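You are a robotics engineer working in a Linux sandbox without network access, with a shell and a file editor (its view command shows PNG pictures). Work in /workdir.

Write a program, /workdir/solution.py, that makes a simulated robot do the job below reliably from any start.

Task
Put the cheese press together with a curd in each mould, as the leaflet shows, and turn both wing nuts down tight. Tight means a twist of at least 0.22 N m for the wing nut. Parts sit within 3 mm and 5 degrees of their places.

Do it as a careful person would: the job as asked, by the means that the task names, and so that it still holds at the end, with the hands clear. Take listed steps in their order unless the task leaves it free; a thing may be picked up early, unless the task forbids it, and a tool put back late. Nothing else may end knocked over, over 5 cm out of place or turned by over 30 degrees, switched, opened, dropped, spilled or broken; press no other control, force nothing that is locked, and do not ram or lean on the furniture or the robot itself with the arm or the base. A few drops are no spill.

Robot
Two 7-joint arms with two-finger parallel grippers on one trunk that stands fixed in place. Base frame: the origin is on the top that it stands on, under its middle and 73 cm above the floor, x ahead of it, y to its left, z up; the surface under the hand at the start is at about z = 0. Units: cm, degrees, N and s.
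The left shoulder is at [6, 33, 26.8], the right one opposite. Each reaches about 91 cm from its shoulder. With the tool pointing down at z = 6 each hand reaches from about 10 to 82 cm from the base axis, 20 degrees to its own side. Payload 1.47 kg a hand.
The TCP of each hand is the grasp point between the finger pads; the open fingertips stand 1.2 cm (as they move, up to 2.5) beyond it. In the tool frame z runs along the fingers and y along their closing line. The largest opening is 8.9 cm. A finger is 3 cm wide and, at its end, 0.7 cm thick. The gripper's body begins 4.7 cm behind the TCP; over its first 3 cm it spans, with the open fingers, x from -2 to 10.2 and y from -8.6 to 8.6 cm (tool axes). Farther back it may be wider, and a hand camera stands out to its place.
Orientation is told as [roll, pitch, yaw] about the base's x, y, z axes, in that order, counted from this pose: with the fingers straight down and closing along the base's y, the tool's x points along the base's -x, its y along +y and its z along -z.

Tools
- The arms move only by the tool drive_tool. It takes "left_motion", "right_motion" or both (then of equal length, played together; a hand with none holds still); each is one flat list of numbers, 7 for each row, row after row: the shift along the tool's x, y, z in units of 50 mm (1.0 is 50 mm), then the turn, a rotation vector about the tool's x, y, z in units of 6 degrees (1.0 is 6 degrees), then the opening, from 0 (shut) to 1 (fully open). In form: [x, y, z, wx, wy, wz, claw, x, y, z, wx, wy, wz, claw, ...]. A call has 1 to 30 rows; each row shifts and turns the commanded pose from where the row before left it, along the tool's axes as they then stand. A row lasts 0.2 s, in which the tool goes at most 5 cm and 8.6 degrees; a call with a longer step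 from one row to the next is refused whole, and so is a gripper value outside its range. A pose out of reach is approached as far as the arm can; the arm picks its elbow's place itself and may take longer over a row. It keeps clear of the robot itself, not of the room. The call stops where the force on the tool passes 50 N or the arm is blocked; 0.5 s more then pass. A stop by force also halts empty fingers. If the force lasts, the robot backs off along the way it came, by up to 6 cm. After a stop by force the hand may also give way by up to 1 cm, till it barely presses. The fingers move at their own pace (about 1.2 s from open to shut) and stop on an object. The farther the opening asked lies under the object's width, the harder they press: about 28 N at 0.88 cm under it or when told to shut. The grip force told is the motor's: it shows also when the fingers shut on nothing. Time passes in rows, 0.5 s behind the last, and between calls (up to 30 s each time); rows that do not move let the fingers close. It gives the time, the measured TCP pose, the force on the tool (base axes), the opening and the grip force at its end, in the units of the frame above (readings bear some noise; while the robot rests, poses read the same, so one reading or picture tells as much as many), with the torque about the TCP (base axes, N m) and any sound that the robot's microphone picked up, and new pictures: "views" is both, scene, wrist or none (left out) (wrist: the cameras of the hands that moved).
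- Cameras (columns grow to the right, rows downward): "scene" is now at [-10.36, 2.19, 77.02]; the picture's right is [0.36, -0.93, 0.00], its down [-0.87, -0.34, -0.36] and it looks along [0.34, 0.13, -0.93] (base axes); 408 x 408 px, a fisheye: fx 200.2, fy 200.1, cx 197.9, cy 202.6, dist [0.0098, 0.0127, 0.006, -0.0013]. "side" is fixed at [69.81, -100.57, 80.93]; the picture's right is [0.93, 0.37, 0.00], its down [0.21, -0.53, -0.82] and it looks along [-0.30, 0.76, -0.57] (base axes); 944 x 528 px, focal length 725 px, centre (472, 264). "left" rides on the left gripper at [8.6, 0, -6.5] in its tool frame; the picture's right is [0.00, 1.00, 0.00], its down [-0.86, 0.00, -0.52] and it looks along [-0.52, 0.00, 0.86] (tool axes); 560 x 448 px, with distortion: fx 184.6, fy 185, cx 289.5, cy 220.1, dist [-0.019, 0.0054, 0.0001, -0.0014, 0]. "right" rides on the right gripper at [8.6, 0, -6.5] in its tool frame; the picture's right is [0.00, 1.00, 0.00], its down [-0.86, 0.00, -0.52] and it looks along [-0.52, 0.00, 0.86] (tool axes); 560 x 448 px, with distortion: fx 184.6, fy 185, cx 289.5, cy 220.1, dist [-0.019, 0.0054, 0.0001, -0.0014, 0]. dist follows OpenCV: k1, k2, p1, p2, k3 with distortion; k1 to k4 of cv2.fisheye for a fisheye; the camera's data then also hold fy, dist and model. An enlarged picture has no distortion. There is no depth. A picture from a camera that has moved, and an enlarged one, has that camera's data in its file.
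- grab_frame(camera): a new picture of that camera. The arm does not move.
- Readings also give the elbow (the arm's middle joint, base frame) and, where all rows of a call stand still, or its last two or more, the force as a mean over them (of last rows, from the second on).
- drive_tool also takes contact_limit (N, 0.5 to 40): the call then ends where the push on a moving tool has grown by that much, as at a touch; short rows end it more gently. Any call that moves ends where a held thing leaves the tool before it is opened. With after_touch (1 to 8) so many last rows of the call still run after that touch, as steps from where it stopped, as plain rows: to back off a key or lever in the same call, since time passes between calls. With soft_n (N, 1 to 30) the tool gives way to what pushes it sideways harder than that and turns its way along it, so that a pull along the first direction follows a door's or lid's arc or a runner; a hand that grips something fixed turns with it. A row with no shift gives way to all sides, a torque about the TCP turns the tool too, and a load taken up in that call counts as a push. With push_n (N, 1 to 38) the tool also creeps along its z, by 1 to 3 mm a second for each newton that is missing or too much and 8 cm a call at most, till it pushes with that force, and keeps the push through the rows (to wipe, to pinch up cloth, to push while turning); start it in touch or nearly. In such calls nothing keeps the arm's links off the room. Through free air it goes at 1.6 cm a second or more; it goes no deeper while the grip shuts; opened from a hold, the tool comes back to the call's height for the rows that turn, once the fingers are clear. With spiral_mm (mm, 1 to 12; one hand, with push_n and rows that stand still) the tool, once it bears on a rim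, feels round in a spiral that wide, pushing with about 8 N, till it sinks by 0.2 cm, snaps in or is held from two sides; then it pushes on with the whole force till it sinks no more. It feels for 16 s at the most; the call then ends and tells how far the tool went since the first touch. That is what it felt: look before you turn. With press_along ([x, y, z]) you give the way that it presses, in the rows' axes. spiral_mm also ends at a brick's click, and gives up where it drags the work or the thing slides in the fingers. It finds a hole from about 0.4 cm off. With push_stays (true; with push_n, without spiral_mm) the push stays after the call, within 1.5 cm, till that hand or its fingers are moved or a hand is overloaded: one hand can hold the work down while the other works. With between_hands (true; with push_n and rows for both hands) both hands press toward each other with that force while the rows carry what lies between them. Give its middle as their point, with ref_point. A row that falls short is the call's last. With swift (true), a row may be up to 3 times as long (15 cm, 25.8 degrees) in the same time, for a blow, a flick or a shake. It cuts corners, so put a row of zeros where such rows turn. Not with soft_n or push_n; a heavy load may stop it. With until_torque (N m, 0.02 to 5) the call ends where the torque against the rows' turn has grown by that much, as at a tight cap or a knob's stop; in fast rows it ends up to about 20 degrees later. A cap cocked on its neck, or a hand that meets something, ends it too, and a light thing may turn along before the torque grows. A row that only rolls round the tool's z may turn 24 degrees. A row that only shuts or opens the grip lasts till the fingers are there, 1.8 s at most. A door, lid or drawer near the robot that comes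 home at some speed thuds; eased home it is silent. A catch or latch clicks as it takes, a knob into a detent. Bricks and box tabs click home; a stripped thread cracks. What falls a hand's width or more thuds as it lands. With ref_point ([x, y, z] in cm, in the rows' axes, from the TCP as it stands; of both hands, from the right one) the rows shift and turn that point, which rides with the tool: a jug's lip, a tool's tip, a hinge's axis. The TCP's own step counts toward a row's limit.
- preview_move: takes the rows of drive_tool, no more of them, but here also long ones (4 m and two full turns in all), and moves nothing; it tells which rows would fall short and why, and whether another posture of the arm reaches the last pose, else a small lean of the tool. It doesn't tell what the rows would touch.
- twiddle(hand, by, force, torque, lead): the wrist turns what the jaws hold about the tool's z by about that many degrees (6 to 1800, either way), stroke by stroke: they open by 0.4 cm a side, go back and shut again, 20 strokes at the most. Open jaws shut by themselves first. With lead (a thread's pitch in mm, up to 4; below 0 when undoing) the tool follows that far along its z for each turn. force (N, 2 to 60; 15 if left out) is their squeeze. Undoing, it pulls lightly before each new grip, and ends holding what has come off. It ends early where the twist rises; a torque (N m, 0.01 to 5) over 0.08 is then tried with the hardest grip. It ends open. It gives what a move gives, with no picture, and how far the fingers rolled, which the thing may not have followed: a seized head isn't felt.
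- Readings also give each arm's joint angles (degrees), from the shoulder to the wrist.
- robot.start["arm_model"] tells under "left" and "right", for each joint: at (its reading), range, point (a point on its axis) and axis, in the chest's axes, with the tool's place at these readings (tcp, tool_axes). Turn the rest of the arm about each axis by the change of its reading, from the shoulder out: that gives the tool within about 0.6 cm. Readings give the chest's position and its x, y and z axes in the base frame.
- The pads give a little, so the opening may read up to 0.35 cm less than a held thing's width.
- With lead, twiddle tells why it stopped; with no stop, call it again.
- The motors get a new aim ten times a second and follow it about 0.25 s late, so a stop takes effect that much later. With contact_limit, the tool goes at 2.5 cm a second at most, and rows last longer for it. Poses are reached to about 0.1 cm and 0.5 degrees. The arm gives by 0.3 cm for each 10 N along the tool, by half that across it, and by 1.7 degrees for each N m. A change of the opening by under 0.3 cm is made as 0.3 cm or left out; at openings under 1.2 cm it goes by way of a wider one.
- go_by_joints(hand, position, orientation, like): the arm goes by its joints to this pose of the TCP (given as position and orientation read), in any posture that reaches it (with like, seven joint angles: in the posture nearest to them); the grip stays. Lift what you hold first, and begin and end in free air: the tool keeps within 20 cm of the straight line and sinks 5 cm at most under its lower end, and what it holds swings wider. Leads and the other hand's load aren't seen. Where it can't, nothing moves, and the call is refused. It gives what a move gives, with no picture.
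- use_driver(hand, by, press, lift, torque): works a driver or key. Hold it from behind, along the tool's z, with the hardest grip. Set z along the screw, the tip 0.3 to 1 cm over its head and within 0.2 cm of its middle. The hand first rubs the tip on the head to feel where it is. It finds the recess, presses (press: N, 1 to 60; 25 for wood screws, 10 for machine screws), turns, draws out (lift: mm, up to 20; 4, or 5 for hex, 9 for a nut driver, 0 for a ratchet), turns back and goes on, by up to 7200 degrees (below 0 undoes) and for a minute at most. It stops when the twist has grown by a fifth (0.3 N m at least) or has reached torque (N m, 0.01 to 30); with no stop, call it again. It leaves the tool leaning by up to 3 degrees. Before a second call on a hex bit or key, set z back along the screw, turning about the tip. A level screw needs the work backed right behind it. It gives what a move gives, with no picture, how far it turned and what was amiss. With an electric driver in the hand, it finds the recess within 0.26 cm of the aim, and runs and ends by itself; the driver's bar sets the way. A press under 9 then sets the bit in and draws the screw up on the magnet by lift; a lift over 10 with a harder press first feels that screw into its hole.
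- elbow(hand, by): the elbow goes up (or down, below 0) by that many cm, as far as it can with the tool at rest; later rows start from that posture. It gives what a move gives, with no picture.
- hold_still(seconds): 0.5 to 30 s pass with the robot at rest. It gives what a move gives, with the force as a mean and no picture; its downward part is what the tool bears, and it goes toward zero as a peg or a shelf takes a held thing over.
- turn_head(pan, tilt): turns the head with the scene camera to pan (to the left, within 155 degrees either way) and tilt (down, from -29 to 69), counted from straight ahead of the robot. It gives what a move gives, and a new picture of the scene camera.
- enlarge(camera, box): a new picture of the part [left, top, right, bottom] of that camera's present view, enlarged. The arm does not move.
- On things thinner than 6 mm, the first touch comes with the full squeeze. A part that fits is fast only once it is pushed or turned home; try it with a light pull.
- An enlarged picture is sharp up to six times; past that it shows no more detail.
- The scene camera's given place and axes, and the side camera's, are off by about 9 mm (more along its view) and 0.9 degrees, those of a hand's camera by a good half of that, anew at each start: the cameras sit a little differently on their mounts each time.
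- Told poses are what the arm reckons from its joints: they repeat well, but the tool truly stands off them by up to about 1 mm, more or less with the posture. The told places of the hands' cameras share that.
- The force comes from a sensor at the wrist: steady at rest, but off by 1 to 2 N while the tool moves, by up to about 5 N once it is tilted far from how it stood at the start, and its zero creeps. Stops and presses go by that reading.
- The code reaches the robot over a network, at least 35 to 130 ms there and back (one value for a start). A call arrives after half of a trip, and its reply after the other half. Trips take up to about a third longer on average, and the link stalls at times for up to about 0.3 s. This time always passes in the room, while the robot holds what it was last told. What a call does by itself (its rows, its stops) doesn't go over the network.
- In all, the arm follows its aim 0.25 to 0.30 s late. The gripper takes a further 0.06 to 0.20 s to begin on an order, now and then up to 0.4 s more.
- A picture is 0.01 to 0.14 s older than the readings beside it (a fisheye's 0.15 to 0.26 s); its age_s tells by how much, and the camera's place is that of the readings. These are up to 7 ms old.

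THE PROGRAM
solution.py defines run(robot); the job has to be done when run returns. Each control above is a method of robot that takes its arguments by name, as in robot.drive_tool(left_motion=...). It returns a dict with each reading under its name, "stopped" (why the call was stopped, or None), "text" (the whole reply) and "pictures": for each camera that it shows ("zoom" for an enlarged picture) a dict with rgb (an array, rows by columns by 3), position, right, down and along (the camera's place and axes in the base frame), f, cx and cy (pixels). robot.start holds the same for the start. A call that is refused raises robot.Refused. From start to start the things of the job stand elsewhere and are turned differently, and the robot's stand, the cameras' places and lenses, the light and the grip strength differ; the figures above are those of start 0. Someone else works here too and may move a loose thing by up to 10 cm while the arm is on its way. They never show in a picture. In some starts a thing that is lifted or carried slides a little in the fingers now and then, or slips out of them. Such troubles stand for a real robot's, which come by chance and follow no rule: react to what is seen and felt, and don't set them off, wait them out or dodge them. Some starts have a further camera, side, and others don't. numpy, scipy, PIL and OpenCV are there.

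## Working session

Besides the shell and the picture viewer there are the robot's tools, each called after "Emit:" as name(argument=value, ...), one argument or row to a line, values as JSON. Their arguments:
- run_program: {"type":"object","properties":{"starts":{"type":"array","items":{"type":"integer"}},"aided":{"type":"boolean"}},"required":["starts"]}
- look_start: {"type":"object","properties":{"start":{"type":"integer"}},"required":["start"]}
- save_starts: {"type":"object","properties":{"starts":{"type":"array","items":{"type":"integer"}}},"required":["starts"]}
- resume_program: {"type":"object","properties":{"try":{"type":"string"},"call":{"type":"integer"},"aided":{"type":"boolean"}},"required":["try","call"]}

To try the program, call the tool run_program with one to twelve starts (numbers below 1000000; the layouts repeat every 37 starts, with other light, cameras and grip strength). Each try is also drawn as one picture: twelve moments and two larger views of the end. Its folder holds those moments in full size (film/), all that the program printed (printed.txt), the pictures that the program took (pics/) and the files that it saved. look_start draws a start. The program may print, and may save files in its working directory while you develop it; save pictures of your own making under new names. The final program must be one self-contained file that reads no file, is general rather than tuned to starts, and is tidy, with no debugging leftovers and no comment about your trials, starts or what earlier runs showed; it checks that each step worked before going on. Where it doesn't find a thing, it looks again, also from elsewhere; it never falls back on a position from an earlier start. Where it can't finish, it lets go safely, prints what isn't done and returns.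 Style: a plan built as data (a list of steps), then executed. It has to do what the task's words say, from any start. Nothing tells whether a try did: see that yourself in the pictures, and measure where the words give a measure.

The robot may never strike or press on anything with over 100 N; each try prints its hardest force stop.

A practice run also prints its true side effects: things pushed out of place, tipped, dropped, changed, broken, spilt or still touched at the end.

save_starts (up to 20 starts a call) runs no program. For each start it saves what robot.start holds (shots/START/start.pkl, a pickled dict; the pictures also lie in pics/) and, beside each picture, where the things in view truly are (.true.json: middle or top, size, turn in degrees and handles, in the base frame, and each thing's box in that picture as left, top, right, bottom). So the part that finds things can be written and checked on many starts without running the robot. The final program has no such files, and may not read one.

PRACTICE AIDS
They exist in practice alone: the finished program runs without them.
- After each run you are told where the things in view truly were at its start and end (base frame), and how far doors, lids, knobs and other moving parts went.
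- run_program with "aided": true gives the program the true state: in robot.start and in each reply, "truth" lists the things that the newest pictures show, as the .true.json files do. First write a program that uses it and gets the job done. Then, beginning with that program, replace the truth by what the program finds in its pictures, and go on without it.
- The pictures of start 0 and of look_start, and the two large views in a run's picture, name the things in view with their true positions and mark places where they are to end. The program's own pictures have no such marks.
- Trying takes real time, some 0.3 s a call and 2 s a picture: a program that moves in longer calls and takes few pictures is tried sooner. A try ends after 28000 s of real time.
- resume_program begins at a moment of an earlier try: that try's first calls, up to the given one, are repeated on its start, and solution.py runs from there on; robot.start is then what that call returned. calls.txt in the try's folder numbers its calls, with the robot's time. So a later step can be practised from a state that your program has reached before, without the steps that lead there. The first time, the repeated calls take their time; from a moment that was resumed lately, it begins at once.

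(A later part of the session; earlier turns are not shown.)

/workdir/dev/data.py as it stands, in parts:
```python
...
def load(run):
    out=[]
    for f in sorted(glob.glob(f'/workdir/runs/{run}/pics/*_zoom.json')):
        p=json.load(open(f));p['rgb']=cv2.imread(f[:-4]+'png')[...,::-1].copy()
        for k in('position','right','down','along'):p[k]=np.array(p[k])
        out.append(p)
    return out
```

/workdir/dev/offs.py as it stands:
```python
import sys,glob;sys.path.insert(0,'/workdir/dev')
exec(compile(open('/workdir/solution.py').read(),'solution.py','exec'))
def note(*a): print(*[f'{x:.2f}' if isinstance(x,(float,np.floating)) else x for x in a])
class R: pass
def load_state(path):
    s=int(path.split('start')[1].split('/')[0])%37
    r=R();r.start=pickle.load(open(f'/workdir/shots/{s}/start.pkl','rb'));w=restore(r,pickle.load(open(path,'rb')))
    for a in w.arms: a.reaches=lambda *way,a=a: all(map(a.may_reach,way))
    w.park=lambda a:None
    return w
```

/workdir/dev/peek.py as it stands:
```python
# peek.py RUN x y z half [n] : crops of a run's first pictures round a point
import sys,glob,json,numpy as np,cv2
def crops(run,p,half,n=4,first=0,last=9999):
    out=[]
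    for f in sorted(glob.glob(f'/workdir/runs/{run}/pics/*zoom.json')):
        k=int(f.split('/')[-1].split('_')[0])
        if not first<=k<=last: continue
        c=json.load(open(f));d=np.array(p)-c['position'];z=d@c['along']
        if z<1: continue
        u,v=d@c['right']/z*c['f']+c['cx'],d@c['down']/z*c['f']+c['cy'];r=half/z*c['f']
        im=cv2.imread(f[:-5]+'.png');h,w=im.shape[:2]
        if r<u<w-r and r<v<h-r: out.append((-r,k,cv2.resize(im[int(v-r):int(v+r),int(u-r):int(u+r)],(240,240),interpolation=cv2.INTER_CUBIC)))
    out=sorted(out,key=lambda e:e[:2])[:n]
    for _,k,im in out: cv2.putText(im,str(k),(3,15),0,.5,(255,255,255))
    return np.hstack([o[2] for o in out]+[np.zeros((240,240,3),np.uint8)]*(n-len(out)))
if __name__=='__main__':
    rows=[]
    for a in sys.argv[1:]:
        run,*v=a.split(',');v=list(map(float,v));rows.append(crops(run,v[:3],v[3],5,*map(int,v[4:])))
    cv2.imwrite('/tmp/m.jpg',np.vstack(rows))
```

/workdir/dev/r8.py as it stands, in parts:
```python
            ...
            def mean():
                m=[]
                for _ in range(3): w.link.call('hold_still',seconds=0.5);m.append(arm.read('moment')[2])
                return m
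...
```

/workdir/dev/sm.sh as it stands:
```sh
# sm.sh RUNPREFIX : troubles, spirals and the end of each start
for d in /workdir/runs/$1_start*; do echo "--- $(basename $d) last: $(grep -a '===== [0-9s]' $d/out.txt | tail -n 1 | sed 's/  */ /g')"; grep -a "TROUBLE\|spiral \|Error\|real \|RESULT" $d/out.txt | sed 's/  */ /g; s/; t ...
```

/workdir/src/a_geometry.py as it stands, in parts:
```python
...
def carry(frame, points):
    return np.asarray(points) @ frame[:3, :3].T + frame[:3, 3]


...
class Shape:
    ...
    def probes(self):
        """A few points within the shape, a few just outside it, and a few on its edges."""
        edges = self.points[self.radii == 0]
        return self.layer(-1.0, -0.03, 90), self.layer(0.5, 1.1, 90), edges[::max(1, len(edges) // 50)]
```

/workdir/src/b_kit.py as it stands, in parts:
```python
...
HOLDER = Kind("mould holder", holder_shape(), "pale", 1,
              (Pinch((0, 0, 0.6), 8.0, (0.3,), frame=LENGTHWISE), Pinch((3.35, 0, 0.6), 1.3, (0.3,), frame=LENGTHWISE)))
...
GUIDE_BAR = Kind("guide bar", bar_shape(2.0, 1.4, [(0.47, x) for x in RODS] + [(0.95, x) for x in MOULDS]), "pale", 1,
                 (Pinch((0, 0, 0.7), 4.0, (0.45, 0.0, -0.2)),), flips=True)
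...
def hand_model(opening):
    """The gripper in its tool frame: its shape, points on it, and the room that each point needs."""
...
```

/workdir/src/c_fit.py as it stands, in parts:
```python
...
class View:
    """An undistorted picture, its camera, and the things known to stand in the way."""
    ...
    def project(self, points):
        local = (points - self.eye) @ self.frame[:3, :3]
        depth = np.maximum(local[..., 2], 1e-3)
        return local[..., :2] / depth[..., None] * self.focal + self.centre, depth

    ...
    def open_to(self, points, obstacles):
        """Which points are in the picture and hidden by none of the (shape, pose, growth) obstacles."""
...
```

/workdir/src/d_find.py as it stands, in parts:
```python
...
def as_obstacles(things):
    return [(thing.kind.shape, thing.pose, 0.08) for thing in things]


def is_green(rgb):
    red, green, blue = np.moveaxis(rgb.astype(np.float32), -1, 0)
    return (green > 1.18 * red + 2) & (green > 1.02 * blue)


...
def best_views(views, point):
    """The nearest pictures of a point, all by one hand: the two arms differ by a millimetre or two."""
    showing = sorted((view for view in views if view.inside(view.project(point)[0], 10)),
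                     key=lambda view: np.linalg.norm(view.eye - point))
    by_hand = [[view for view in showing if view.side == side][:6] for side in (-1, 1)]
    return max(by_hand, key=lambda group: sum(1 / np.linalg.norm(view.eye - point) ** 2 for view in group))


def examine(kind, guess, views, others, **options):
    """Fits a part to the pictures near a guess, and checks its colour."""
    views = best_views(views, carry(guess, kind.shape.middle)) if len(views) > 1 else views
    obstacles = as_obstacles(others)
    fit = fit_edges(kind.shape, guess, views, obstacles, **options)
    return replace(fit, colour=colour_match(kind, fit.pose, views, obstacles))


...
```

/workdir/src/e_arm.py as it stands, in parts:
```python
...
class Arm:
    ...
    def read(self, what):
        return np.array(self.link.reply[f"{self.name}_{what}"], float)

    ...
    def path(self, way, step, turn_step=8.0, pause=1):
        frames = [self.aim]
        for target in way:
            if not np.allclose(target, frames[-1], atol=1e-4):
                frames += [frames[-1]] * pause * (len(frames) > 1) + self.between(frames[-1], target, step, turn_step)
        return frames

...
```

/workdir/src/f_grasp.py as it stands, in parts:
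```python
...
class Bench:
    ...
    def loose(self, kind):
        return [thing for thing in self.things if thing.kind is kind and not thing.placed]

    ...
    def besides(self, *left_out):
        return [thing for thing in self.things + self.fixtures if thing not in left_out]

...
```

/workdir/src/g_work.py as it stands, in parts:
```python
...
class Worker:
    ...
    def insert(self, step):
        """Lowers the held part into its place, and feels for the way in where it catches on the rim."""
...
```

Emit:
run_program(
  starts=[4,16,5,9,13,27,6,29,11,12,14,17],
  aided=true,
)

```text
start 4: the program ran to its end; ended at 2175 s after 1557 calls; force stops 0; side effects: none; picture: runs/034_start4/film.png
truly, at the start (base frame, cm): blue whey pan middle [26.0, 39.5, 2.0], turned -90.0 degrees; mould holder middle [38.8, 39.5, 2.7], turned -90.0 degrees; cheese mould middle [24.5, -13.0, 4.3], turned -90.0 degrees; curd round middle [40.2, -12.4, 3.1], turned -6.0 degrees; wooden plunger middle [50.0, -14.1, 4.6], turned 11.0 degrees; cheese mould middle [14.4, -21.2, 3.3], turned 72.0 degrees; curd round middle [29.7, -22.2, 3.1], turned 62.0 degrees; wooden plunger middle [41.5, -21.5, 4.6], turned -90.0 degrees; cheese mould middle [24.5, -35.7, 3.9], turned 32.0 degrees; curd round middle [37.6, -28.9, 3.1], turned 158.0 degrees; wooden plunger middle [53.4, -35.2, 4.1], turned 124.0 degrees; pale guide bar middle [23.5, 9.0, 1.7], turned -90.0 degrees; dark press bar middle [47.5, 9.0, 1.9], turned -90.0 degrees; red spacer middle [48.0, 36.0, 5.0], turned -90.0 degrees; thick washer middle [48.0, 48.0, 2.1], turned -90.0 degrees; red spacer middle [47.0, 28.3, 5.0], turned -123.0 degrees
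truly, at the end (base frame, cm): blue whey pan middle [35.5, 8.9, 4.1], turned -90.0 degrees; mould holder middle [35.6, 8.9, 5.2], turned -90.0 degrees; cheese mould middle [35.7, 8.8, 6.7], turned -100.0 degrees; curd round middle [35.8, 2.1, 5.9], turned -17.0 degrees; wooden plunger middle [35.8, 2.2, 11.6], turned 4.0 degrees; cheese mould middle [35.7, 15.5, 6.7], turned 46.0 degrees; curd round middle [35.9, 15.3, 6.0], turned 67.0 degrees; wooden plunger middle [35.6, 8.8, 11.6], turned -97.0 degrees; cheese mould middle [35.7, 2.2, 6.7], turned 2.0 degrees; curd round middle [35.9, 8.8, 5.9], turned 166.0 degrees; wooden plunger middle [35.7, 15.5, 11.6], turned 149.0 degrees; pale guide bar middle [35.6, 9.0, 12.3], turned -90.0 degrees; dark press bar middle [35.6, 9.0, 16.1], turned -90.0 degrees; red spacer middle [35.5, -5.3, 7.6], turned -111.0 degrees; thick washer middle [35.5, 23.1, 17.3], turned -91.0 degrees; red spacer middle [35.5, 23.2, 7.6], turned -125.0 degrees
At mould 3: the mould is not as it should be between the fingers
At mould 3: the right hand did not get there: stopped in row 1 (right hand): the held thing left the tool; the commanded pose is now the measured one
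At mould 3: no mould is to be seen
At mould 3: no mould is to be seen
At mould 3: the mould is no longer where it was
At mould 3: no mould is to be seen
At mould 3: the mould is no longer where it was
At mould 3: no mould is to be seen
At mould 3: the mould is no longer where it was
At wing nut 2: the right hand did not get there: stopped in row 8 (right hand): the held thing left the tool; the commanded pose is now the measured one
The wing nuts took 0.77 and 1.32 N m.
The press is put together and both wing nuts are tight.

start 16: the program ran to its end; ended at 1780 s after 1277 calls; force stops 0; side effects: none; picture: runs/034_start16/film.png
truly, at the start (base frame, cm): blue whey pan middle [21.0, 34.5, 2.0], turned -90.0 degrees; mould holder middle [33.8, 34.5, 2.7], turned -90.0 degrees; cheese mould middle [11.8, -18.8, 3.7], turned 168.0 degrees; curd round middle [28.2, -18.0, 3.1], turned -90.0 degrees; wooden plunger middle [35.2, -18.5, 4.6], turned -56.0 degrees; cheese mould middle [19.9, -28.1, 4.3], turned 72.0 degrees; curd round middle [28.2, -26.5, 3.1], turned -90.0 degrees; wooden plunger middle [36.5, -26.5, 4.6], turned -90.0 degrees; cheese mould middle [19.3, -40.5, 3.9], turned 175.0 degrees; curd round middle [27.2, -37.5, 3.1], turned 28.0 degrees; wooden plunger middle [48.7, -35.5, 4.2], turned 161.0 degrees; pale guide bar middle [18.5, 4.0, 1.7], turned -90.0 degrees; dark press bar middle [42.5, 4.0, 1.9], turned -90.0 degrees; red spacer middle [44.7, 33.0, 5.0], turned 173.0 degrees; thick washer middle [43.0, 43.0, 2.1], turned -90.0 degrees; red spacer middle [44.7, 23.2, 5.0], turned 88.0 degrees
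truly, at the end (base frame, cm): blue whey pan middle [31.0, 3.7, 4.1], turned -92.0 degrees; mould holder middle [31.1, 3.8, 5.2], turned -92.0 degrees; cheese mould middle [31.4, 10.5, 6.7], turned 88.0 degrees; curd round middle [31.1, 4.0, 5.9], turned -91.0 degrees; wooden plunger middle [31.2, 3.9, 11.6], turned -58.0 degrees; cheese mould middle [31.0, -2.8, 6.7], turned 119.0 degrees; curd round middle [31.0, -2.6, 5.9], turned -88.0 degrees; wooden plunger middle [31.0, -2.9, 11.6], turned -85.0 degrees; cheese mould middle [31.2, 3.9, 6.7], turned -131.0 degrees; curd round middle [31.5, 10.5, 5.9], turned 34.0 degrees; wooden plunger middle [31.4, 10.5, 11.6], turned 162.0 degrees; pale guide bar middle [31.0, 3.8, 12.3], turned -92.0 degrees; dark press bar middle [31.0, 3.8, 16.1], turned -92.0 degrees; red spacer middle [31.4, 18.0, 7.6], turned 174.0 degrees; thick washer middle [31.5, 18.0, 17.3], turned -87.0 degrees; red spacer middle [30.5, -10.4, 7.6], turned 62.0 degrees
At mould 3: the fingers met something beside the mould
At wing nut 1: the right hand did not get there: stopped in row 8 (right hand): the held thing left the tool; the commanded pose is now the measured one
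At wing nut 2: the right hand did not get there: stopped in row 1 (right hand): the held thing left the tool; the commanded pose is now the measured one
At wing nut 2: the right hand did not get there: stopped in row 8 (right hand): the held thing left the tool; the commanded pose is now the measured one
The wing nuts took 1.29 and 1.24 N m.
The press is put together and both wing nuts are tight.

start 5: the program ran to its end; ended at 1840 s after 1235 calls; force stops 1, the hardest at 50 N; side effects: none; picture: runs/034_start5/film.png
truly, at the start (base frame, cm): blue whey pan middle [25.7, 36.8, 2.0], turned 87.0 degrees; mould holder middle [38.8, 34.5, 2.7], turned -90.0 degrees; cheese mould middle [16.5, -9.2, 3.3], turned -69.0 degrees; curd round middle [33.2, -18.0, 3.1], turned -90.0 degrees; wooden plunger middle [50.6, -20.8, 4.6], turned 131.0 degrees; cheese mould middle [15.7, -25.0, 3.3], turned 53.0 degrees; curd round middle [33.2, -26.5, 3.1], turned -90.0 degrees; wooden plunger middle [39.7, -18.3, 4.6], turned -91.0 degrees; cheese mould middle [20.0, -40.3, 4.0], turned 29.0 degrees; curd round middle [33.2, -35.0, 3.1], turned -90.0 degrees; wooden plunger middle [41.5, -35.0, 4.6], turned -90.0 degrees; pale guide bar middle [23.5, 4.0, 1.7], turned -90.0 degrees; dark press bar middle [47.5, 4.0, 1.9], turned -90.0 degrees; red spacer middle [48.0, 31.0, 5.0], turned -90.0 degrees; thick washer middle [48.0, 43.0, 2.1], turned -90.0 degrees; red spacer middle [48.0, 25.5, 5.0], turned -90.0 degrees
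truly, at the end (base frame, cm): blue whey pan middle [35.9, 3.7, 4.1], turned -91.0 degrees; mould holder middle [36.1, 3.9, 5.2], turned -91.0 degrees; cheese mould middle [36.1, 3.8, 6.7], turned -73.0 degrees; curd round middle [36.2, 3.8, 5.9], turned -90.0 degrees; wooden plunger middle [36.2, 10.6, 11.6], turned 134.0 degrees; cheese mould middle [36.2, 10.6, 6.7], turned -34.0 degrees; curd round middle [36.1, 10.7, 5.9], turned -87.0 degrees; wooden plunger middle [36.1, 3.9, 11.6], turned -103.0 degrees; cheese mould middle [36.0, -2.6, 6.7], turned 15.0 degrees; curd round middle [36.0, -2.6, 5.9], turned -89.0 degrees; wooden plunger middle [35.9, -2.7, 11.6], turned -75.0 degrees; pale guide bar middle [35.9, 3.8, 12.3], turned -91.0 degrees; dark press bar middle [35.9, 3.7, 16.1], turned -91.0 degrees; red spacer middle [36.2, 17.9, 7.6], turned -94.0 degrees; thick washer middle [35.6, -10.5, 17.2], turned -85.0 degrees; red spacer middle [35.6, -10.4, 7.6], turned -107.0 degrees
At the guide bar: the guide bar does not go into its place
At the guide bar: the guide bar has shifted
At the guide bar: the guide bar does not go into its place
At the guide bar: the guide bar has shifted
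At the guide bar: the guide bar does not go into its place
At the guide bar: the guide bar is not as it should be between the fingers
At the guide bar: the guide bar is no longer where it was
The wing nuts took 0.84 and 1.30 N m.
The press is put together and both wing nuts are tight.

start 9: the program ran to its end; ended at 1390 s after 967 calls; force stops 0; side effects: none; picture: runs/034_start9/film.png
truly, at the start (base frame, cm): blue whey pan middle [26.0, 34.5, 2.0], turned -90.0 degrees; mould holder middle [38.8, 34.5, 2.7], turned -90.0 degrees; cheese mould middle [15.2, -13.5, 3.3], turned 177.0 degrees; curd round middle [33.2, -18.0, 3.1], turned -90.0 degrees; wooden plunger middle [41.5, -18.0, 4.6], turned -90.0 degrees; cheese mould middle [16.7, -25.3, 3.7], turned -123.0 degrees; curd round middle [35.4, -27.1, 3.1], turned -32.0 degrees; wooden plunger middle [43.3, -29.5, 4.6], turned 138.0 degrees; cheese mould middle [18.3, -37.0, 3.9], turned -177.0 degrees; curd round middle [33.2, -35.0, 3.1], turned -90.0 degrees; wooden plunger middle [43.5, -41.0, 4.1], turned 15.0 degrees; pale guide bar middle [23.5, 4.0, 1.7], turned -90.0 degrees; dark press bar middle [47.5, 4.0, 1.9], turned -90.0 degrees; red spacer middle [45.9, 30.3, 5.0], turned -34.0 degrees; thick washer middle [48.0, 43.0, 2.1], turned -90.0 degrees; red spacer middle [48.0, 25.5, 5.0], turned -90.0 degrees
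truly, at the end (base frame, cm): blue whey pan middle [35.7, 3.8, 4.1], turned -90.0 degrees; mould holder middle [35.9, 3.8, 5.2], turned -90.0 degrees; cheese mould middle [36.0, 3.8, 6.7], turned 173.0 degrees; curd round middle [36.2, 3.6, 5.9], turned -92.0 degrees; wooden plunger middle [35.8, -2.9, 11.6], turned -100.0 degrees; cheese mould middle [35.8, -3.0, 6.7], turned -43.0 degrees; curd round middle [35.7, 10.5, 5.9], turned -32.0 degrees; wooden plunger middle [35.9, 3.9, 11.6], turned 143.0 degrees; cheese mould middle [35.9, 10.5, 6.7], turned 140.0 degrees; curd round middle [35.8, -2.8, 5.9], turned -94.0 degrees; wooden plunger middle [35.8, 10.6, 11.6], turned 16.0 degrees; pale guide bar middle [35.7, 4.0, 12.3], turned -90.0 degrees; dark press bar middle [35.7, 4.0, 16.1], turned -90.0 degrees; red spacer middle [35.6, 18.1, 7.6], turned -44.0 degrees; thick washer middle [35.6, -10.3, 17.2], turned -85.0 degrees; red spacer middle [35.6, -10.3, 7.6], turned -98.0 degrees
At mould 1: the fingers missed the mould
The wing nuts took 0.78 and 1.28 N m.
The press is put together and both wing nuts are tight.

start 13: the program ran to its end; ended at 1373 s after 822 calls; force stops 0; side effects: none; picture: runs/034_start13/film.png
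truly, at the start (base frame, cm): blue whey pan middle [21.0, 29.5, 2.0], turned -90.0 degrees; mould holder middle [33.8, 29.5, 2.7], turned -90.0 degrees; cheese mould middle [15.8, -22.3, 4.3], turned 178.0 degrees; curd round middle [28.2, -23.0, 3.1], turned -90.0 degrees; wooden plunger middle [36.5, -23.0, 4.6], turned -90.0 degrees; cheese mould middle [19.5, -31.5, 4.3], turned -90.0 degrees; curd round middle [28.2, -31.5, 3.1], turned -90.0 degrees; wooden plunger middle [38.3, -33.7, 4.6], turned -104.0 degrees; cheese mould middle [21.1, -40.5, 4.3], turned 178.0 degrees; curd round middle [28.6, -38.5, 3.1], turned -102.0 degrees; wooden plunger middle [39.4, -43.3, 4.6], turned -35.0 degrees; pale guide bar middle [16.0, -1.3, 1.7], turned 82.0 degrees; dark press bar middle [42.5, -1.0, 1.9], turned -90.0 degrees; red spacer middle [41.1, 25.0, 5.0], turned 164.0 degrees; thick washer middle [43.0, 38.0, 2.1], turned -90.0 degrees; red spacer middle [43.0, 20.5, 5.0], turned -90.0 degrees
truly, at the end (base frame, cm): blue whey pan middle [30.6, -0.9, 4.1], turned 90.0 degrees; mould holder middle [30.8, -1.0, 5.2], turned -90.0 degrees; cheese mould middle [30.9, -7.6, 6.7], turned -168.0 degrees; curd round middle [31.1, -1.0, 6.0], turned -92.0 degrees; wooden plunger middle [30.7, -1.0, 11.7], turned -87.0 degrees; cheese mould middle [30.9, 5.8, 6.7], turned -173.0 degrees; curd round middle [30.9, 5.9, 6.0], turned -95.0 degrees; wooden plunger middle [30.7, -7.6, 11.7], turned -108.0 degrees; cheese mould middle [30.9, -1.1, 6.7], turned -177.0 degrees; curd round middle [31.0, -7.5, 6.0], turned -107.0 degrees; wooden plunger middle [30.8, 5.8, 11.7], turned -39.0 degrees; pale guide bar middle [30.6, -0.9, 12.3], turned 90.0 degrees; dark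 press bar middle [30.6, -0.9, 16.2], turned -90.0 degrees; red spacer middle [30.5, -15.2, 7.6], turned 159.0 degrees; thick washer middle [30.5, 13.2, 17.3], turned -92.0 degrees; red spacer middle [30.6, 13.2, 7.6], turned -97.0 degrees
At spacer 2: spacer 2 is not to be seen in its place
At wing nut 2: the wing nut is no longer where it was
At wing nut 2: the wing nut is no longer where it was
At wing nut 2: the wing nut is no longer where it was
At wing nut 2: the wing nut is no longer where it was
At wing nut 2: the wing nut is no longer where it was
Not done: wing nut 2, running down wing nut 2, running down wing nut 1, tightening the wing nuts.

start 27: the program ran to its end; ended at 1169 s after 850 calls; force stops 0; side effects: none; picture: runs/034_start27/film.png
truly, at the start (base frame, cm): blue whey pan middle [26.0, 4.5, 2.0], turned -90.0 degrees; mould holder middle [38.8, 4.5, 2.7], turned -90.0 degrees; cheese mould middle [15.0, -43.6, 3.3], turned 118.0 degrees; curd round middle [33.2, -48.0, 3.1], turned -90.0 degrees; wooden plunger middle [41.5, -48.0, 4.6], turned -90.0 degrees; cheese mould middle [13.8, -58.5, 3.3], turned -124.0 degrees; curd round middle [31.4, -55.7, 3.1], turned -49.0 degrees; wooden plunger middle [41.5, -56.5, 4.6], turned -90.0 degrees; cheese mould middle [24.5, -65.0, 4.3], turned -90.0 degrees; curd round middle [33.2, -65.0, 3.1], turned -90.0 degrees; wooden plunger middle [50.7, -70.6, 4.2], turned 149.0 degrees; pale guide bar middle [24.0, -27.3, 1.7], turned -93.0 degrees; dark press bar middle [47.5, -26.0, 1.9], turned -90.0 degrees; red spacer middle [50.0, -0.3, 5.0], turned -67.0 degrees; thick washer middle [48.0, 13.0, 2.1], turned -90.0 degrees; red spacer middle [49.5, -6.8, 5.0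], turned 171.0 degrees
truly, at the end (base frame, cm): blue whey pan middle [35.5, -26.0, 4.1], turned -90.0 degrees; mould holder middle [35.7, -26.0, 5.2], turned -90.0 degrees; cheese mould middle [35.8, -19.2, 6.7], turned 83.0 degrees; curd round middle [35.4, -32.9, 6.0], turned -84.0 degrees; wooden plunger middle [35.6, -26.0, 11.7], turned -92.0 degrees; cheese mould middle [35.5, -32.8, 6.7], turned -123.0 degrees; curd round middle [35.7, -25.9, 6.0], turned -60.0 degrees; wooden plunger middle [35.5, -32.8, 11.7], turned -91.0 degrees; cheese mould middle [35.7, -25.9, 6.7], turned -92.0 degrees; curd round middle [35.9, -19.1, 6.0], turned -107.0 degrees; wooden plunger middle [35.6, -19.3, 11.7], turned 174.0 degrees; pale guide bar middle [35.4, -26.1, 12.3], turned -90.0 degrees; dark press bar middle [35.4, -26.1, 16.2], turned -90.0 degrees; red spacer middle [35.5, -11.8, 7.6], turned -78.0 degrees; thick washer middle [35.5, -11.8, 17.4], turned -91.0 degrees; red spacer middle [35.3, -40.2, 7.6], turned 155.0 degrees
The wing nuts took 0.78 and 0.82 N m.
The press is put together and both wing nuts are tight.

start 6: the program ran to its end; ended at 2094 s after 1353 calls; force stops 0; side effects: none; picture: runs/034_start6/film.png
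truly, at the start (base frame, cm): blue whey pan middle [26.0, 34.5, 2.0], turned -90.0 degrees; mould holder middle [38.8, 34.5, 2.7], turned -90.0 degrees; cheese mould middle [15.7, -19.3, 3.3], turned 53.0 degrees; curd round middle [33.2, -18.0, 3.1], turned -90.0 degrees; wooden plunger middle [41.5, -18.0, 4.6], turned -90.0 degrees; cheese mould middle [26.1, -23.5, 4.3], turned 97.0 degrees; curd round middle [33.2, -26.5, 3.1], turned -90.0 degrees; wooden plunger middle [41.5, -26.5, 4.6], turned -90.0 degrees; cheese mould middle [22.1, -35.1, 4.3], turned 103.0 degrees; curd round middle [31.7, -33.2, 3.1], turned 80.0 degrees; wooden plunger middle [39.9, -33.2, 4.6], turned -1.0 degrees; pale guide bar middle [19.5, 2.8, 1.5], turned -90.0 degrees; dark press bar middle [47.4, 6.7, 1.9], turned -88.0 degrees; red spacer middle [50.4, 30.2, 5.0], turned 139.0 degrees; thick washer middle [48.0, 43.0, 2.1], turned -90.0 degrees; red spacer middle [48.0, 25.5, 5.0], turned -90.0 degrees
truly, at the end (base frame, cm): blue whey pan middle [35.5, 4.2, 4.1], turned -90.0 degrees; mould holder middle [35.5, 4.3, 5.2], turned -90.0 degrees; cheese mould middle [35.5, 10.9, 6.8], turned -43.0 degrees; curd round middle [35.7, 10.7, 6.0], turned -103.0 degrees; wooden plunger middle [35.5, 4.3, 11.7], turned -91.0 degrees; cheese mould middle [35.5, 4.3, 6.7], turned 93.0 degrees; curd round middle [35.4, 4.3, 6.0], turned -93.0 degrees; wooden plunger middle [35.5, -2.3, 11.7], turned -88.0 degrees; cheese mould middle [35.5, -2.3, 6.7], turned 118.0 degrees; curd round middle [35.4, -2.1, 6.0], turned 74.0 degrees; wooden plunger middle [35.5, 10.9, 11.7], turned -3.0 degrees; pale guide bar middle [19.5, 2.8, 1.5], turned -90.0 degrees; dark press bar middle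 [47.4, 6.7, 1.9], turned -88.0 degrees; red spacer middle [35.5, -10.1, 7.6], turned 158.0 degrees; thick washer middle [48.0, 43.0, 2.1], turned -90.0 degrees; red spacer middle [35.5, 18.3, 7.6], turned -76.0 degrees
At mould 2: the fingers missed the mould
At mould 2: the mould is no longer where it was
At curd 1: the right hand did not get there: stopped in row 1 (right hand): the held thing left the tool; the commanded pose is now the measured one
At the guide bar: no guide bar is to be seen
At the guide bar: no guide bar is to be seen
At the guide bar: no guide bar is to be seen
At the guide bar: no guide bar is to be seen
At the guide bar: no guide bar is to be seen
At the guide bar: no guide bar is to be seen
At the guide bar: no guide bar is to be seen
At the guide bar: no guide bar is to be seen
At the guide bar: no guide bar is to be seen
At the guide bar: no guide bar is to be seen
At the guide bar: no guide bar is to be seen
At the guide bar: no guide bar is to be seen
Not done: the guide bar, the press bar, washer 1, washer 2, wing nut 1, wing nut 2, running down wing nut 2, running down wing nut 1, tightening the wing nuts.

start 29: the program ran to its end; ended at 1909 s after 1224 calls; force stops 0; side effects: none; picture: runs/034_start29/film.png
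truly, at the start (base frame, cm): blue whey pan middle [26.0, 34.5, 2.0], turned -90.0 degrees; mould holder middle [38.8, 34.5, 2.7], turned -90.0 degrees; cheese mould middle [24.5, -18.0, 4.3], turned -90.0 degrees; curd round middle [25.6, -29.6, 3.1], turned 20.0 degrees; wooden plunger middle [41.5, -18.0, 4.6], turned -90.0 degrees; cheese mould middle [16.5, -23.5, 3.3], turned -173.0 degrees; curd round middle [34.0, -26.0, 3.1], turned 120.0 degrees; wooden plunger middle [41.5, -26.5, 4.6], turned -90.0 degrees; cheese mould middle [31.1, -38.5, 4.3], turned 81.0 degrees; curd round middle [53.3, -37.5, 2.7], turned 3.0 degrees; wooden plunger middle [41.3, -38.5, 4.6], turned -153.0 degrees; pale guide bar middle [14.2, 5.6, 1.3], turned -69.0 degrees; dark press bar middle [47.5, 4.0, 1.9], turned -90.0 degrees; red spacer middle [50.0, 30.5, 5.0], turned 122.0 degrees; thick washer middle [48.0, 43.0, 2.1], turned -90.0 degrees; red spacer middle [45.6, 22.7, 5.0], turned -178.0 degrees
truly, at the end (base frame, cm): blue whey pan middle [35.6, 3.9, 4.1], turned -90.0 degrees; mould holder middle [35.8, 4.1, 5.2], turned -90.0 degrees; cheese mould middle [35.9, -2.5, 6.7], turned -88.0 degrees; curd round middle [35.8, -2.4, 6.0], turned 23.0 degrees; wooden plunger middle [35.9, 4.3, 11.7], turned -91.0 degrees; cheese mould middle [35.9, 10.8, 6.8], turned -173.0 degrees; curd round middle [35.8, 4.4, 6.0], turned 128.0 degrees; wooden plunger middle [36.0, -2.5, 11.7], turned -88.0 degrees; cheese mould middle [35.9, 4.2, 6.7], turned 82.0 degrees; curd round middle [35.9, 10.9, 6.0], turned 53.0 degrees; wooden plunger middle [35.9, 10.7, 11.7], turned -153.0 degrees; pale guide bar middle [14.2, 5.6, 1.3], turned -69.0 degrees; dark press bar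 middle [47.5, 4.0, 1.9], turned -90.0 degrees; red spacer middle [35.5, -10.2, 7.6], turned 135.0 degrees; thick washer middle [48.0, 43.0, 2.1], turned -90.0 degrees; red spacer middle [35.5, 18.3, 7.6], turned -170.0 degrees
At mould 3: the fingers met something beside the mould
At the guide bar: no guide bar is to be seen
At the guide bar: no guide bar is to be seen
At the guide bar: no guide bar is to be seen
At the guide bar: no guide bar is to be seen
At the guide bar: no guide bar is to be seen
At the guide bar: no guide bar is to be seen
At the guide bar: no guide bar is to be seen
At the guide bar: no guide bar is to be seen
At the guide bar: no guide bar is to be seen
At the guide bar: no guide bar is to be seen
At the guide bar: no guide bar is to be seen
Not done: the guide bar, the press bar, washer 1, washer 2, wing nut 1, wing nut 2, running down wing nut 2, running down wing nut 1, tightening the wing nuts.

start 11: the program ran to its end; ended at 388 s after 248 calls; force stops 0; side effects: none; picture: runs/034_start11/film.png
truly, at the start (base frame, cm): blue whey pan middle [21.0, 39.5, 2.0], turned -90.0 degrees; mould holder middle [33.8, 39.5, 2.7], turned -90.0 degrees; cheese mould middle [10.0, -11.0, 3.3], turned -44.0 degrees; curd round middle [28.2, -13.0, 3.1], turned -90.0 degrees; wooden plunger middle [36.5, -13.0, 4.6], turned -90.0 degrees; cheese mould middle [19.5, -21.5, 4.3], turned -90.0 degrees; curd round middle [28.2, -21.5, 3.1], turned -90.0 degrees; wooden plunger middle [38.3, -20.3, 4.6], turned 139.0 degrees; cheese mould middle [17.7, -33.8, 4.3], turned 96.0 degrees; curd round middle [26.2, -29.3, 3.1], turned 2.0 degrees; wooden plunger middle [47.9, -35.7, 4.1], turned -137.0 degrees; pale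 guide bar middle [18.5, 9.0, 1.7], turned -90.0 degrees; dark press bar middle [42.5, 9.0, 1.9], turned -90.0 degrees; red spacer middle [43.0, 36.0, 5.0], turned -90.0 degrees; thick washer middle [43.0, 48.0, 2.1], turned -90.0 degrees; red spacer middle [41.1, 29.6, 5.0], turned 53.0 degrees
truly, at the end (base frame, cm): blue whey pan middle [21.0, 39.5, 2.0], turned -90.0 degrees; mould holder middle [31.4, 41.4, 2.7], turned -91.0 degrees; cheese mould middle [10.0, -11.0, 3.3], turned -44.0 degrees; curd round middle [28.2, -13.0, 3.1], turned -90.0 degrees; wooden plunger middle [36.5, -13.0, 4.6], turned -90.0 degrees; cheese mould middle [19.5, -21.5, 4.3], turned -90.0 degrees; curd round middle [28.2, -21.5, 3.1], turned -90.0 degrees; wooden plunger middle [38.3, -20.3, 4.6], turned 139.0 degrees; cheese mould middle [17.7, -33.8, 4.3], turned 96.0 degrees; curd round middle [26.2, -29.3, 3.1], turned 2.0 degrees; wooden plunger middle [47.9, -35.7, 4.1], turned -137.0 degrees; pale guide bar middle [18.5, 9.0, 1.7], turned -90.0 degrees; dark press bar middle [42.5, 9.0, 1.9], turned -90.0 degrees; red spacer middle [43.0, 36.0, 5.0], turned -90.0 degrees; thick washer middle [43.0, 48.0, 2.1], turned -90.0 degrees; red spacer middle [41.1, 29.6, 5.0], turned 53.0 degrees
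At the pan: the fingers met something beside the pan
At the pan: no hand can take the pan
At the pan: no hand can take the pan
At the pan: no hand can take the pan
At the pan: no hand can take the pan
At the pan: no hand can take the pan
At the pan: no hand can take the pan
At the pan: no hand can take the pan
At the pan: no hand can take the pan
At the pan: no hand can take the pan
At the pan: no hand can take the pan
At the pan: no hand can take the pan
Not done: the pan, the mould holder, mould 1, mould 2, mould 3, curd 1, curd 2, curd 3, plunger 1, plunger 2, plunger 3, spacer 1, spacer 2, the guide bar, the press bar, washer 1, washer 2, wing nut 1, wing nut 2, running down wing nut 2, running down wing nut 1, tightening the wing nuts.

start 12: the program ran to its end; ended at 1053 s after 723 calls; force stops 0; side effects: none; picture: runs/034_start12/film.png
truly, at the start (base frame, cm): blue whey pan middle [26.0, 34.5, 2.0], turned -90.0 degrees; mould holder middle [38.8, 34.5, 2.7], turned -90.0 degrees; cheese mould middle [20.6, -18.6, 4.3], turned -71.0 degrees; curd round middle [33.2, -18.0, 3.1], turned -90.0 degrees; wooden plunger middle [41.5, -18.0, 4.6], turned -90.0 degrees; cheese mould middle [24.5, -26.5, 4.3], turned -90.0 degrees; curd round middle [31.9, -25.7, 3.1], turned 83.0 degrees; wooden plunger middle [41.5, -26.5, 4.6], turned -90.0 degrees; cheese mould middle [18.1, -36.5, 3.9], turned -108.0 degrees; curd round middle [28.1, -36.5, 3.1], turned -75.0 degrees; wooden plunger middle [49.8, -38.1, 4.6], turned 14.0 degrees; pale guide bar middle [23.5, 4.0, 1.7], turned -90.0 degrees; dark press bar middle [47.5, 4.0, 1.9], turned -90.0 degrees; red spacer middle [46.9, 29.9, 5.0], turned 75.0 degrees; thick washer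 middle [48.0, 43.0, 2.1], turned -90.0 degrees; red spacer middle [46.6, 25.6, 5.0], turned -90.0 degrees
truly, at the end (base frame, cm): blue whey pan middle [35.6, 3.9, 4.1], turned -90.0 degrees; mould holder middle [35.8, 3.9, 5.2], turned -90.0 degrees; cheese mould middle [35.9, 3.8, 6.7], turned -64.0 degrees; curd round middle [36.1, -2.9, 6.0], turned -91.0 degrees; wooden plunger middle [35.7, 3.9, 11.7], turned -94.0 degrees; cheese mould middle [35.9, -2.8, 6.7], turned -71.0 degrees; curd round middle [36.0, 3.6, 6.0], turned 83.0 degrees; wooden plunger middle [35.8, -2.8, 11.7], turned -101.0 degrees; cheese mould middle [35.8, 10.7, 6.7], turned -155.0 degrees; curd round middle [35.9, 10.7, 6.0], turned -82.0 degrees; wooden plunger middle [35.7, 10.6, 11.7], turned 16.0 degrees; pale guide bar middle [35.6, 4.0, 12.3], turned -90.0 degrees; dark press bar middle [35.6, 3.9, 16.2], turned -90.0 degrees; red spacer middle [35.5, -10.1, 7.6], turned 91.0 degrees; thick washer middle [35.5, -10.3, 17.3], turned -82.0 degrees; red spacer middle [35.5, 18.1, 7.6], turned -87.0 degrees
At wing nut 2: the right hand did not get there: stopped in row 8 (right hand): the held thing left the tool; the commanded pose is now the measured one
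At wing nut 2: the wing nut is no longer where it was
At wing nut 2: the wing nut is no longer where it was
At wing nut 2: the wing nut is no longer where it was
At wing nut 2: the wing nut is no longer where it was
At wing nut 2: the wing nut is no longer where it was
Not done: wing nut 2, running down wing nut 2, running down wing nut 1, tightening the wing nuts.

start 14: the program ran to its end; ended at 1402 s after 970 calls; force stops 0; side effects: none; picture: runs/034_start14/film.png
truly, at the start (base frame, cm): blue whey pan middle [23.9, 35.2, 2.0], turned 89.0 degrees; mould holder middle [38.8, 34.5, 2.7], turned -90.0 degrees; cheese mould middle [18.3, -17.9, 3.9], turned 77.0 degrees; curd round middle [34.4, -16.7, 3.1], turned -102.0 degrees; wooden plunger middle [42.9, -17.1, 4.6], turned -117.0 degrees; cheese mould middle [24.5, -26.5, 4.3], turned -90.0 degrees; curd round middle [34.4, -28.8, 3.1], turned -60.0 degrees; wooden plunger middle [50.4, -28.7, 4.6], turned -34.0 degrees; cheese mould middle [24.5, -35.0, 4.3], turned -90.0 degrees; curd round middle [36.2, -37.8, 3.1], turned -2.0 degrees; wooden plunger middle [43.3, -38.1, 4.6], turned -136.0 degrees; pale guide bar middle [23.5, 4.0, 1.7], turned -90.0 degrees; dark press bar middle [47.5, 4.0, 1.9], turned -90.0 degrees; red spacer middle [48.0, 31.0, 5.0], turned -90.0 degrees; thick washer middle [48.0, 43.0, 2.1], turned -90.0 degrees; red spacer middle [48.3, 22.7, 5.0], turned 95.0 degrees
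truly, at the end (base frame, cm): blue whey pan middle [35.6, 4.0, 4.1], turned 90.0 degrees; mould holder middle [35.7, 4.0, 5.2], turned -90.0 degrees; cheese mould middle [35.7, 10.6, 6.7], turned -29.0 degrees; curd round middle [35.7, 10.6, 6.0], turned -75.0 degrees; wooden plunger middle [35.7, 4.1, 11.6], turned -116.0 degrees; cheese mould middle [35.8, 4.0, 6.7], turned -85.0 degrees; curd round middle [35.6, -2.3, 5.9], turned -56.0 degrees; wooden plunger middle [35.7, 10.7, 11.6], turned -34.0 degrees; cheese mould middle [35.8, -2.5, 6.7], turned -90.0 degrees; curd round middle [35.9, 4.1, 5.9], turned 5.0 degrees; wooden plunger middle [35.7, -2.6, 11.6], turned -142.0 degrees; pale guide bar middle [35.5, 4.1, 12.3], turned -90.0 degrees; dark press bar middle [35.6, 3.9, 16.1], turned -90.0 degrees; red spacer middle [35.5, -10.2, 7.6], turned -96.0 degrees; thick washer middle [35.6, 18.2, 17.3], turned -82.0 degrees; red spacer middle [35.5, 18.2, 7.6], turned 90.0 degrees
At curd 1: the fingers missed the curd
The wing nuts took 0.77 and 1.29 N m.
The press is put together and both wing nuts are tight.

start 17: the program ran to its end; ended at 2123 s after 1317 calls; force stops 0; side effects: none; picture: runs/034_start17/film.png
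truly, at the start (base frame, cm): blue whey pan middle [26.0, 34.5, 2.0], turned -90.0 degrees; mould holder middle [38.8, 34.5, 2.7], turned -90.0 degrees; cheese mould middle [13.7, -15.1, 3.3], turned 155.0 degrees; curd round middle [33.2, -19.1, 3.1], turned 82.0 degrees; wooden plunger middle [43.6, -18.2, 4.6], turned 85.0 degrees; cheese mould middle [17.8, -26.0, 3.8], turned -163.0 degrees; curd round middle [34.5, -27.8, 3.1], turned -90.0 degrees; wooden plunger middle [41.5, -26.5, 4.6], turned -90.0 degrees; cheese mould middle [24.5, -35.0, 4.3], turned -90.0 degrees; curd round middle [34.0, -37.2, 3.1], turned -146.0 degrees; wooden plunger middle [41.5, -35.0, 4.6], turned -90.0 degrees; pale guide bar middle [16.2, 7.6, 0.7], turned 90.0 degrees; dark press bar middle [47.5, 4.0, 1.9], turned -90.0 degrees; red spacer middle [46.3, 29.6, 5.0], turned -5.0 degrees; thick washer middle [48.0, 43.0, 2.1], turned -90.0 degrees; red spacer middle [50.7, 25.7, 5.0], turned 25.0 degrees
truly, at the end (base frame, cm): blue whey pan middle [35.6, 4.0, 4.1], turned -90.0 degrees; mould holder middle [35.7, 4.2, 5.2], turned -90.0 degrees; cheese mould middle [35.7, 11.0, 6.8], turned 150.0 degrees; curd round middle [35.6, -2.3, 6.0], turned 76.0 degrees; wooden plunger middle [35.7, 11.1, 11.7], turned 18.0 degrees; cheese mould middle [35.7, -2.5, 6.7], turned -120.0 degrees; curd round middle [35.5, 11.2, 6.0], turned -92.0 degrees; wooden plunger middle [35.9, 4.3, 11.7], turned -83.0 degrees; cheese mould middle [35.9, 4.2, 6.7], turned -89.0 degrees; curd round middle [35.9, 4.5, 6.0], turned -150.0 degrees; wooden plunger middle [35.8, -2.4, 11.7], turned -83.0 degrees; pale guide bar middle [16.2, 7.6, 0.7], turned 90.0 degrees; dark press bar middle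 [47.5, 4.0, 1.9], turned -90.0 degrees; red spacer middle [35.6, 18.1, 7.6], turned -17.0 degrees; thick washer middle [48.0, 43.0, 2.1], turned -90.0 degrees; red spacer middle [35.5, -10.2, 7.6], turned 15.0 degrees
At mould 2: the fingers missed the mould
At curd 1: the fingers missed the curd
At plunger 1: the place for plunger 1 is not as it should be
At spacer 1: spacer 1 is not to be seen in its place
At the guide bar: no guide bar is to be seen
At the guide bar: no guide bar is to be seen
At the guide bar: no guide bar is to be seen
At the guide bar: no guide bar is to be seen
At the guide bar: no guide bar is to be seen
At the guide bar: no guide bar is to be seen
At the guide bar: no guide bar is to be seen
At the guide bar: no guide bar is to be seen
At the guide bar: no guide bar is to be seen
At the guide bar: no guide bar is to be seen
At the guide bar: no guide bar is to be seen
At the guide bar: no guide bar is to be seen
Not done: the guide bar, the press bar, washer 1, washer 2, wing nut 1, wing nut 2, running down wing nut 2, running down wing nut 1, tightening the wing nuts.
```

```bash
cd /workdir; for s in 6 29 17; do grep -a "detect guide" runs/034_start$s/out.txt | sed 's/  */ /g' | cut -c1-170 | head -5; done; cat > /tmp/p.py <<'E'
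import sys;sys.path.insert(0,'dev')
from peek import *
cv2.imwrite('/tmp/m.jpg',np.vstack([crops(f'034_start{s}',p,13,5,0,66) for s,p in((6,(19.5,2.8,1.5)),(29,(14.2,5.6,1.3)),(17,(16.2,7.6,.7)))]))
E
python3 /tmp/p.py
```

```text
 79.8 #64 detect guide bar (0.65 n1342 [19 3 2] 152) (0.36 n1329 [20 3 0] 3) (0.35 n1298 [20 3 2] 170) (0.33 n1222 [20 3 4] 77)
 348.9 #245 detect guide bar (0.27 n1285 [20 3 2] 179) (0.26 n1292 [20 3 0] 2) (0.21 n1214 [20 3 3] 128) (0.20 n1213 [21 3 2] 52)
 348.9 #245 detect guide bar (0.19 n566 [ 40 -31 3] 110) (0.19 n534 [ 39 -25 5] 64) (0.18 n456 [ 41 -25 3] 74) (0.17 n586 [ 41 -24 3] 47)
 348.9 #245 detect guide bar (0.18 n700 [ 41 -22 6] 147) (0.17 n665 [ 40 -20 7] 92) (0.17 n432 [ 39 -26 7] 69) (0.15 n595 [ 39 -34 5] 166)
 348.9 #245 detect guide bar (0.33 n1329 [19 3 2] 153) (0.23 n1233 [19 3 0] 154) (0.13 n970 [19 3 2] 66) (0.13 n999 [18 3 2] 109)
 85.2 #65 detect guide bar (0.54 n1030 [14 6 1] 3) (0.50 n1030 [14 6 2] 177) (0.38 n906 [14 6 0] 36) (0.33 n948 [15 5 1] 25)
 588.7 #403 detect guide bar (0.39 n942 [14 6 1] 7) (0.34 n942 [14 6 2] 173) (0.25 n943 [15 4 1] 7) (0.24 n944 [15 4 2] 173)
 588.7 #403 detect guide bar (0.39 n939 [14 6 1] 7) (0.20 n835 [13 6 4] 118) (0.19 n902 [14 6 3] 56) (0.14 n806 [15 6 5] 112)
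 588.7 #403 detect guide bar (0.14 n751 [29 8 21] 66) (0.11 n752 [29 9 22] 7) (0.11 n948 [14 6 5] 34) (0.10 n486 [22 22 22] 8)
 588.7 #403 detect guide bar (0.12 n780 [28 6 21] 115) (0.10 n910 [28 3 22] 4) (0.10 n419 [31 20 22] 141) (0.10 n961 [18 6 1] 180)
 84.9 #65 detect guide bar (0.62 n1122 [16 8 0] 2) (0.60 n1122 [16 8 1] 178) (0.60 n1122 [16 8 1] 178) (0.38 n1114 [16 8 1] 23)
 530.6 #341 detect guide bar (0.36 n980 [16 8 0] 1) (0.35 n980 [16 8 2] 179) (0.22 n734 [18 8 2] 69) (0.22 n741 [17 7 2] 110)
 530.6 #341 detect guide bar (0.17 n730 [19 8 4] 67) (0.16 n729 [18 8 4] 113) (0.16 n481 [18 19 4] 114) (0.11 n944 [19 7 3] 134)
 530.6 #341 detect guide bar (0.08 n616 [25 15 17] 66) (0.07 n697 [23 17 17] 128) (0.07 n577 [26 16 21] 108) (0.06 n588 [28 14 22] 128)
 530.6 #341 detect guide bar (0.12 n704 [15 15 4] 123) (0.08 n695 [24 15 16] 27) (0.08 n717 [23 7 17] 113) (0.07 n671 [23 13 17] 113)
```

View /tmp/m.jpg

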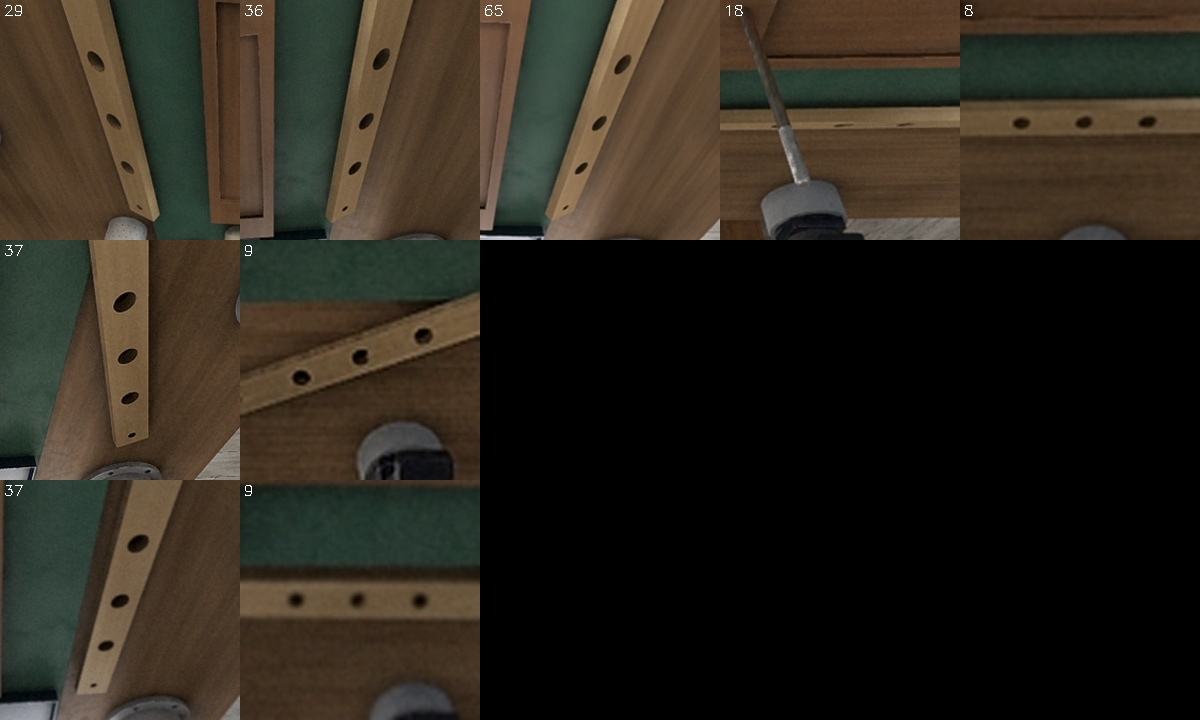

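```bash
cd /workdir && for s in 6 29 17; do grep -a "recheck guide" runs/034_start$s/out.txt | sed 's/  */ /g' | head -3; done; cat > dev/replay.py <<'E'
exec(open('/workdir/dev/offs.py').read())
import json,resource
def rss(): return resource.getrusage(resource.RUSAGE_SELF).ru_maxrss//1024
@functools.cache
def sides(run): return max((pickle.load(open(f,'rb')).get('sides',{}) for f in glob.glob(f'/workdir/runs/{run}/state_*.pkl')),key=len)
def views_of(run,first,last,w=None,opening=8.9):
    V=[]
    for k,cam in sides(run).items():
        if first<=k<=last:
            f=f'/workdir/runs/{run}/pics/{k:03d}_zoom'
            if not os.path.exists(f+'.json'): continue
            c=json.load(open(f+'.json'));c['rgb']=cv2.imread(f+'.png')[...,::-1].copy();side=1 if cam=='left' else -1
            v=View(c,w.arms[side<0].correction if w else np.eye(4),side);v.hand=[(hand_model(opening)[0],v.tool,.12)];v.call=k;V.append(v)
    return V
def survey_of(run):
    w=load_state(f'/workdir/runs/{run}/state_00.pkl');return w,[v for v in views_of(run,0,_N[0],w) if v.focal>250]
def feats(view):
    rgb=cv2.GaussianBlur(view.rgb,(0,0),0.8).astype(np.float32);green=is_green(rgb)
    mat=np.median(rgb[green],axis=0) if green.mean()>0.01 else rgb.mean()*np.array([0.5,0.72,0.6])
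    logs=np.log((rgb+4)/(mat+4));return np.stack([logs[...,0]-logs[...,1],logs[...,2]-logs[...,1],logs[...,1]],-1)
E
cat > /tmp/t3.py <<'E'
exec(open('/workdir/dev/replay.py').read())
for s in (6,29,17,9,14):
    w,V=survey_of(f'034_start{s}');b=w.bench
    for t in b.loose(GUIDE_BAR)+b.loose(HOLDER):
        F=[];T=[]
        for v in best_views(V,t.middle):
            f=feats(v)
            for L,P in ((F,carry(t.pose,t.kind.shape.probes[0])),(T,t.middle*[1,1,0]+[(-5,y,0) for y in range(-12,12)])):
                c,r=np.rint(v.project(P[v.open_to(P,as_obstacles(b.besides(*[t][:L is F])))])[0]).astype(int).T;L.append(f[r,c])
        F=np.vstack(F);T=np.vstack(T);fit=examine(t.kind,t.pose,V,b.besides(t),reach=.4)
        print(s,len(V),t.kind.name,np.percentile(F,[25,50,75],axis=0).T.ravel(),'beside',np.median(T,0),round(fit.support,2),round(fit.colour,2))
E
python3 /tmp/t3.py
```

```text
 348.9 #245 recheck guide bar False 0.87 0.41 1329
 259.3 #159 recheck guide bar False 0.86 0.85 329
 530.6 #341 recheck guide bar False 0.69 0.52 980
6 4 guide bar [ 0.51  0.54  0.56 -0.13 -0.12 -0.1   0.38  0.44  0.58] beside [ 0.63 -0.16 -0.03] 0.89 0.63
6 4 mould holder [ 0.49  0.51  0.52 -0.15 -0.13 -0.12  0.67  0.74  0.8 ] beside [ 0.08 -0.03 -0.24] 0.94 0.95
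29 6 guide bar [ 0.51  0.52  0.54 -0.18 -0.17 -0.15  0.4   0.51  0.59] beside [ 0.59 -0.19  0.  ] 0.96 0.81
29 6 mould holder [ 0.5   0.51  0.53 -0.16 -0.14 -0.12  0.46  0.71  0.77] beside [ 0.04 -0.02 -0.04] 0.93 0.88
17 6 guide bar [ 0.55  0.56  0.58 -0.18 -0.16 -0.14  0.38  0.44  0.54] beside [nan nan nan] 0.2 0.43
17 6 mould holder [ 0.51  0.52  0.54 -0.15 -0.13 -0.12  0.42  0.73  0.77] beside [ 0.08 -0.01 -0.06] 0.81 0.89
9 5 guide bar [ 0.51  0.52  0.53 -0.15 -0.15 -0.14  0.7   0.73  0.77] beside [ 0.58 -0.15  0.3 ] 0.93 0.98
9 5 mould holder [ 0.48  0.49  0.5  -0.13 -0.12 -0.11  0.79  0.85  0.87] beside [ 0.16 -0.06 -0.14] 0.9 0.98
14 4 guide bar [ 0.52  0.52  0.54 -0.19 -0.17 -0.16  0.5   0.54  0.58] beside [ 0.58 -0.19  0.15] 0.87 0.81
14 4 mould holder [ 0.47  0.48  0.5  -0.15 -0.14 -0.13  0.59  0.68  0.75] beside [ 0.04 -0.03 -0.13] 0.95 0.96
numpy/_core/fromnumeric.py:3860: RuntimeWarning: Mean of empty slice.
  return _methods._mean(a, axis=axis, dtype=dtype,
numpy/_core/_methods.py:136: RuntimeWarning: invalid value encountered in divide
  ret = um.true_divide(
```

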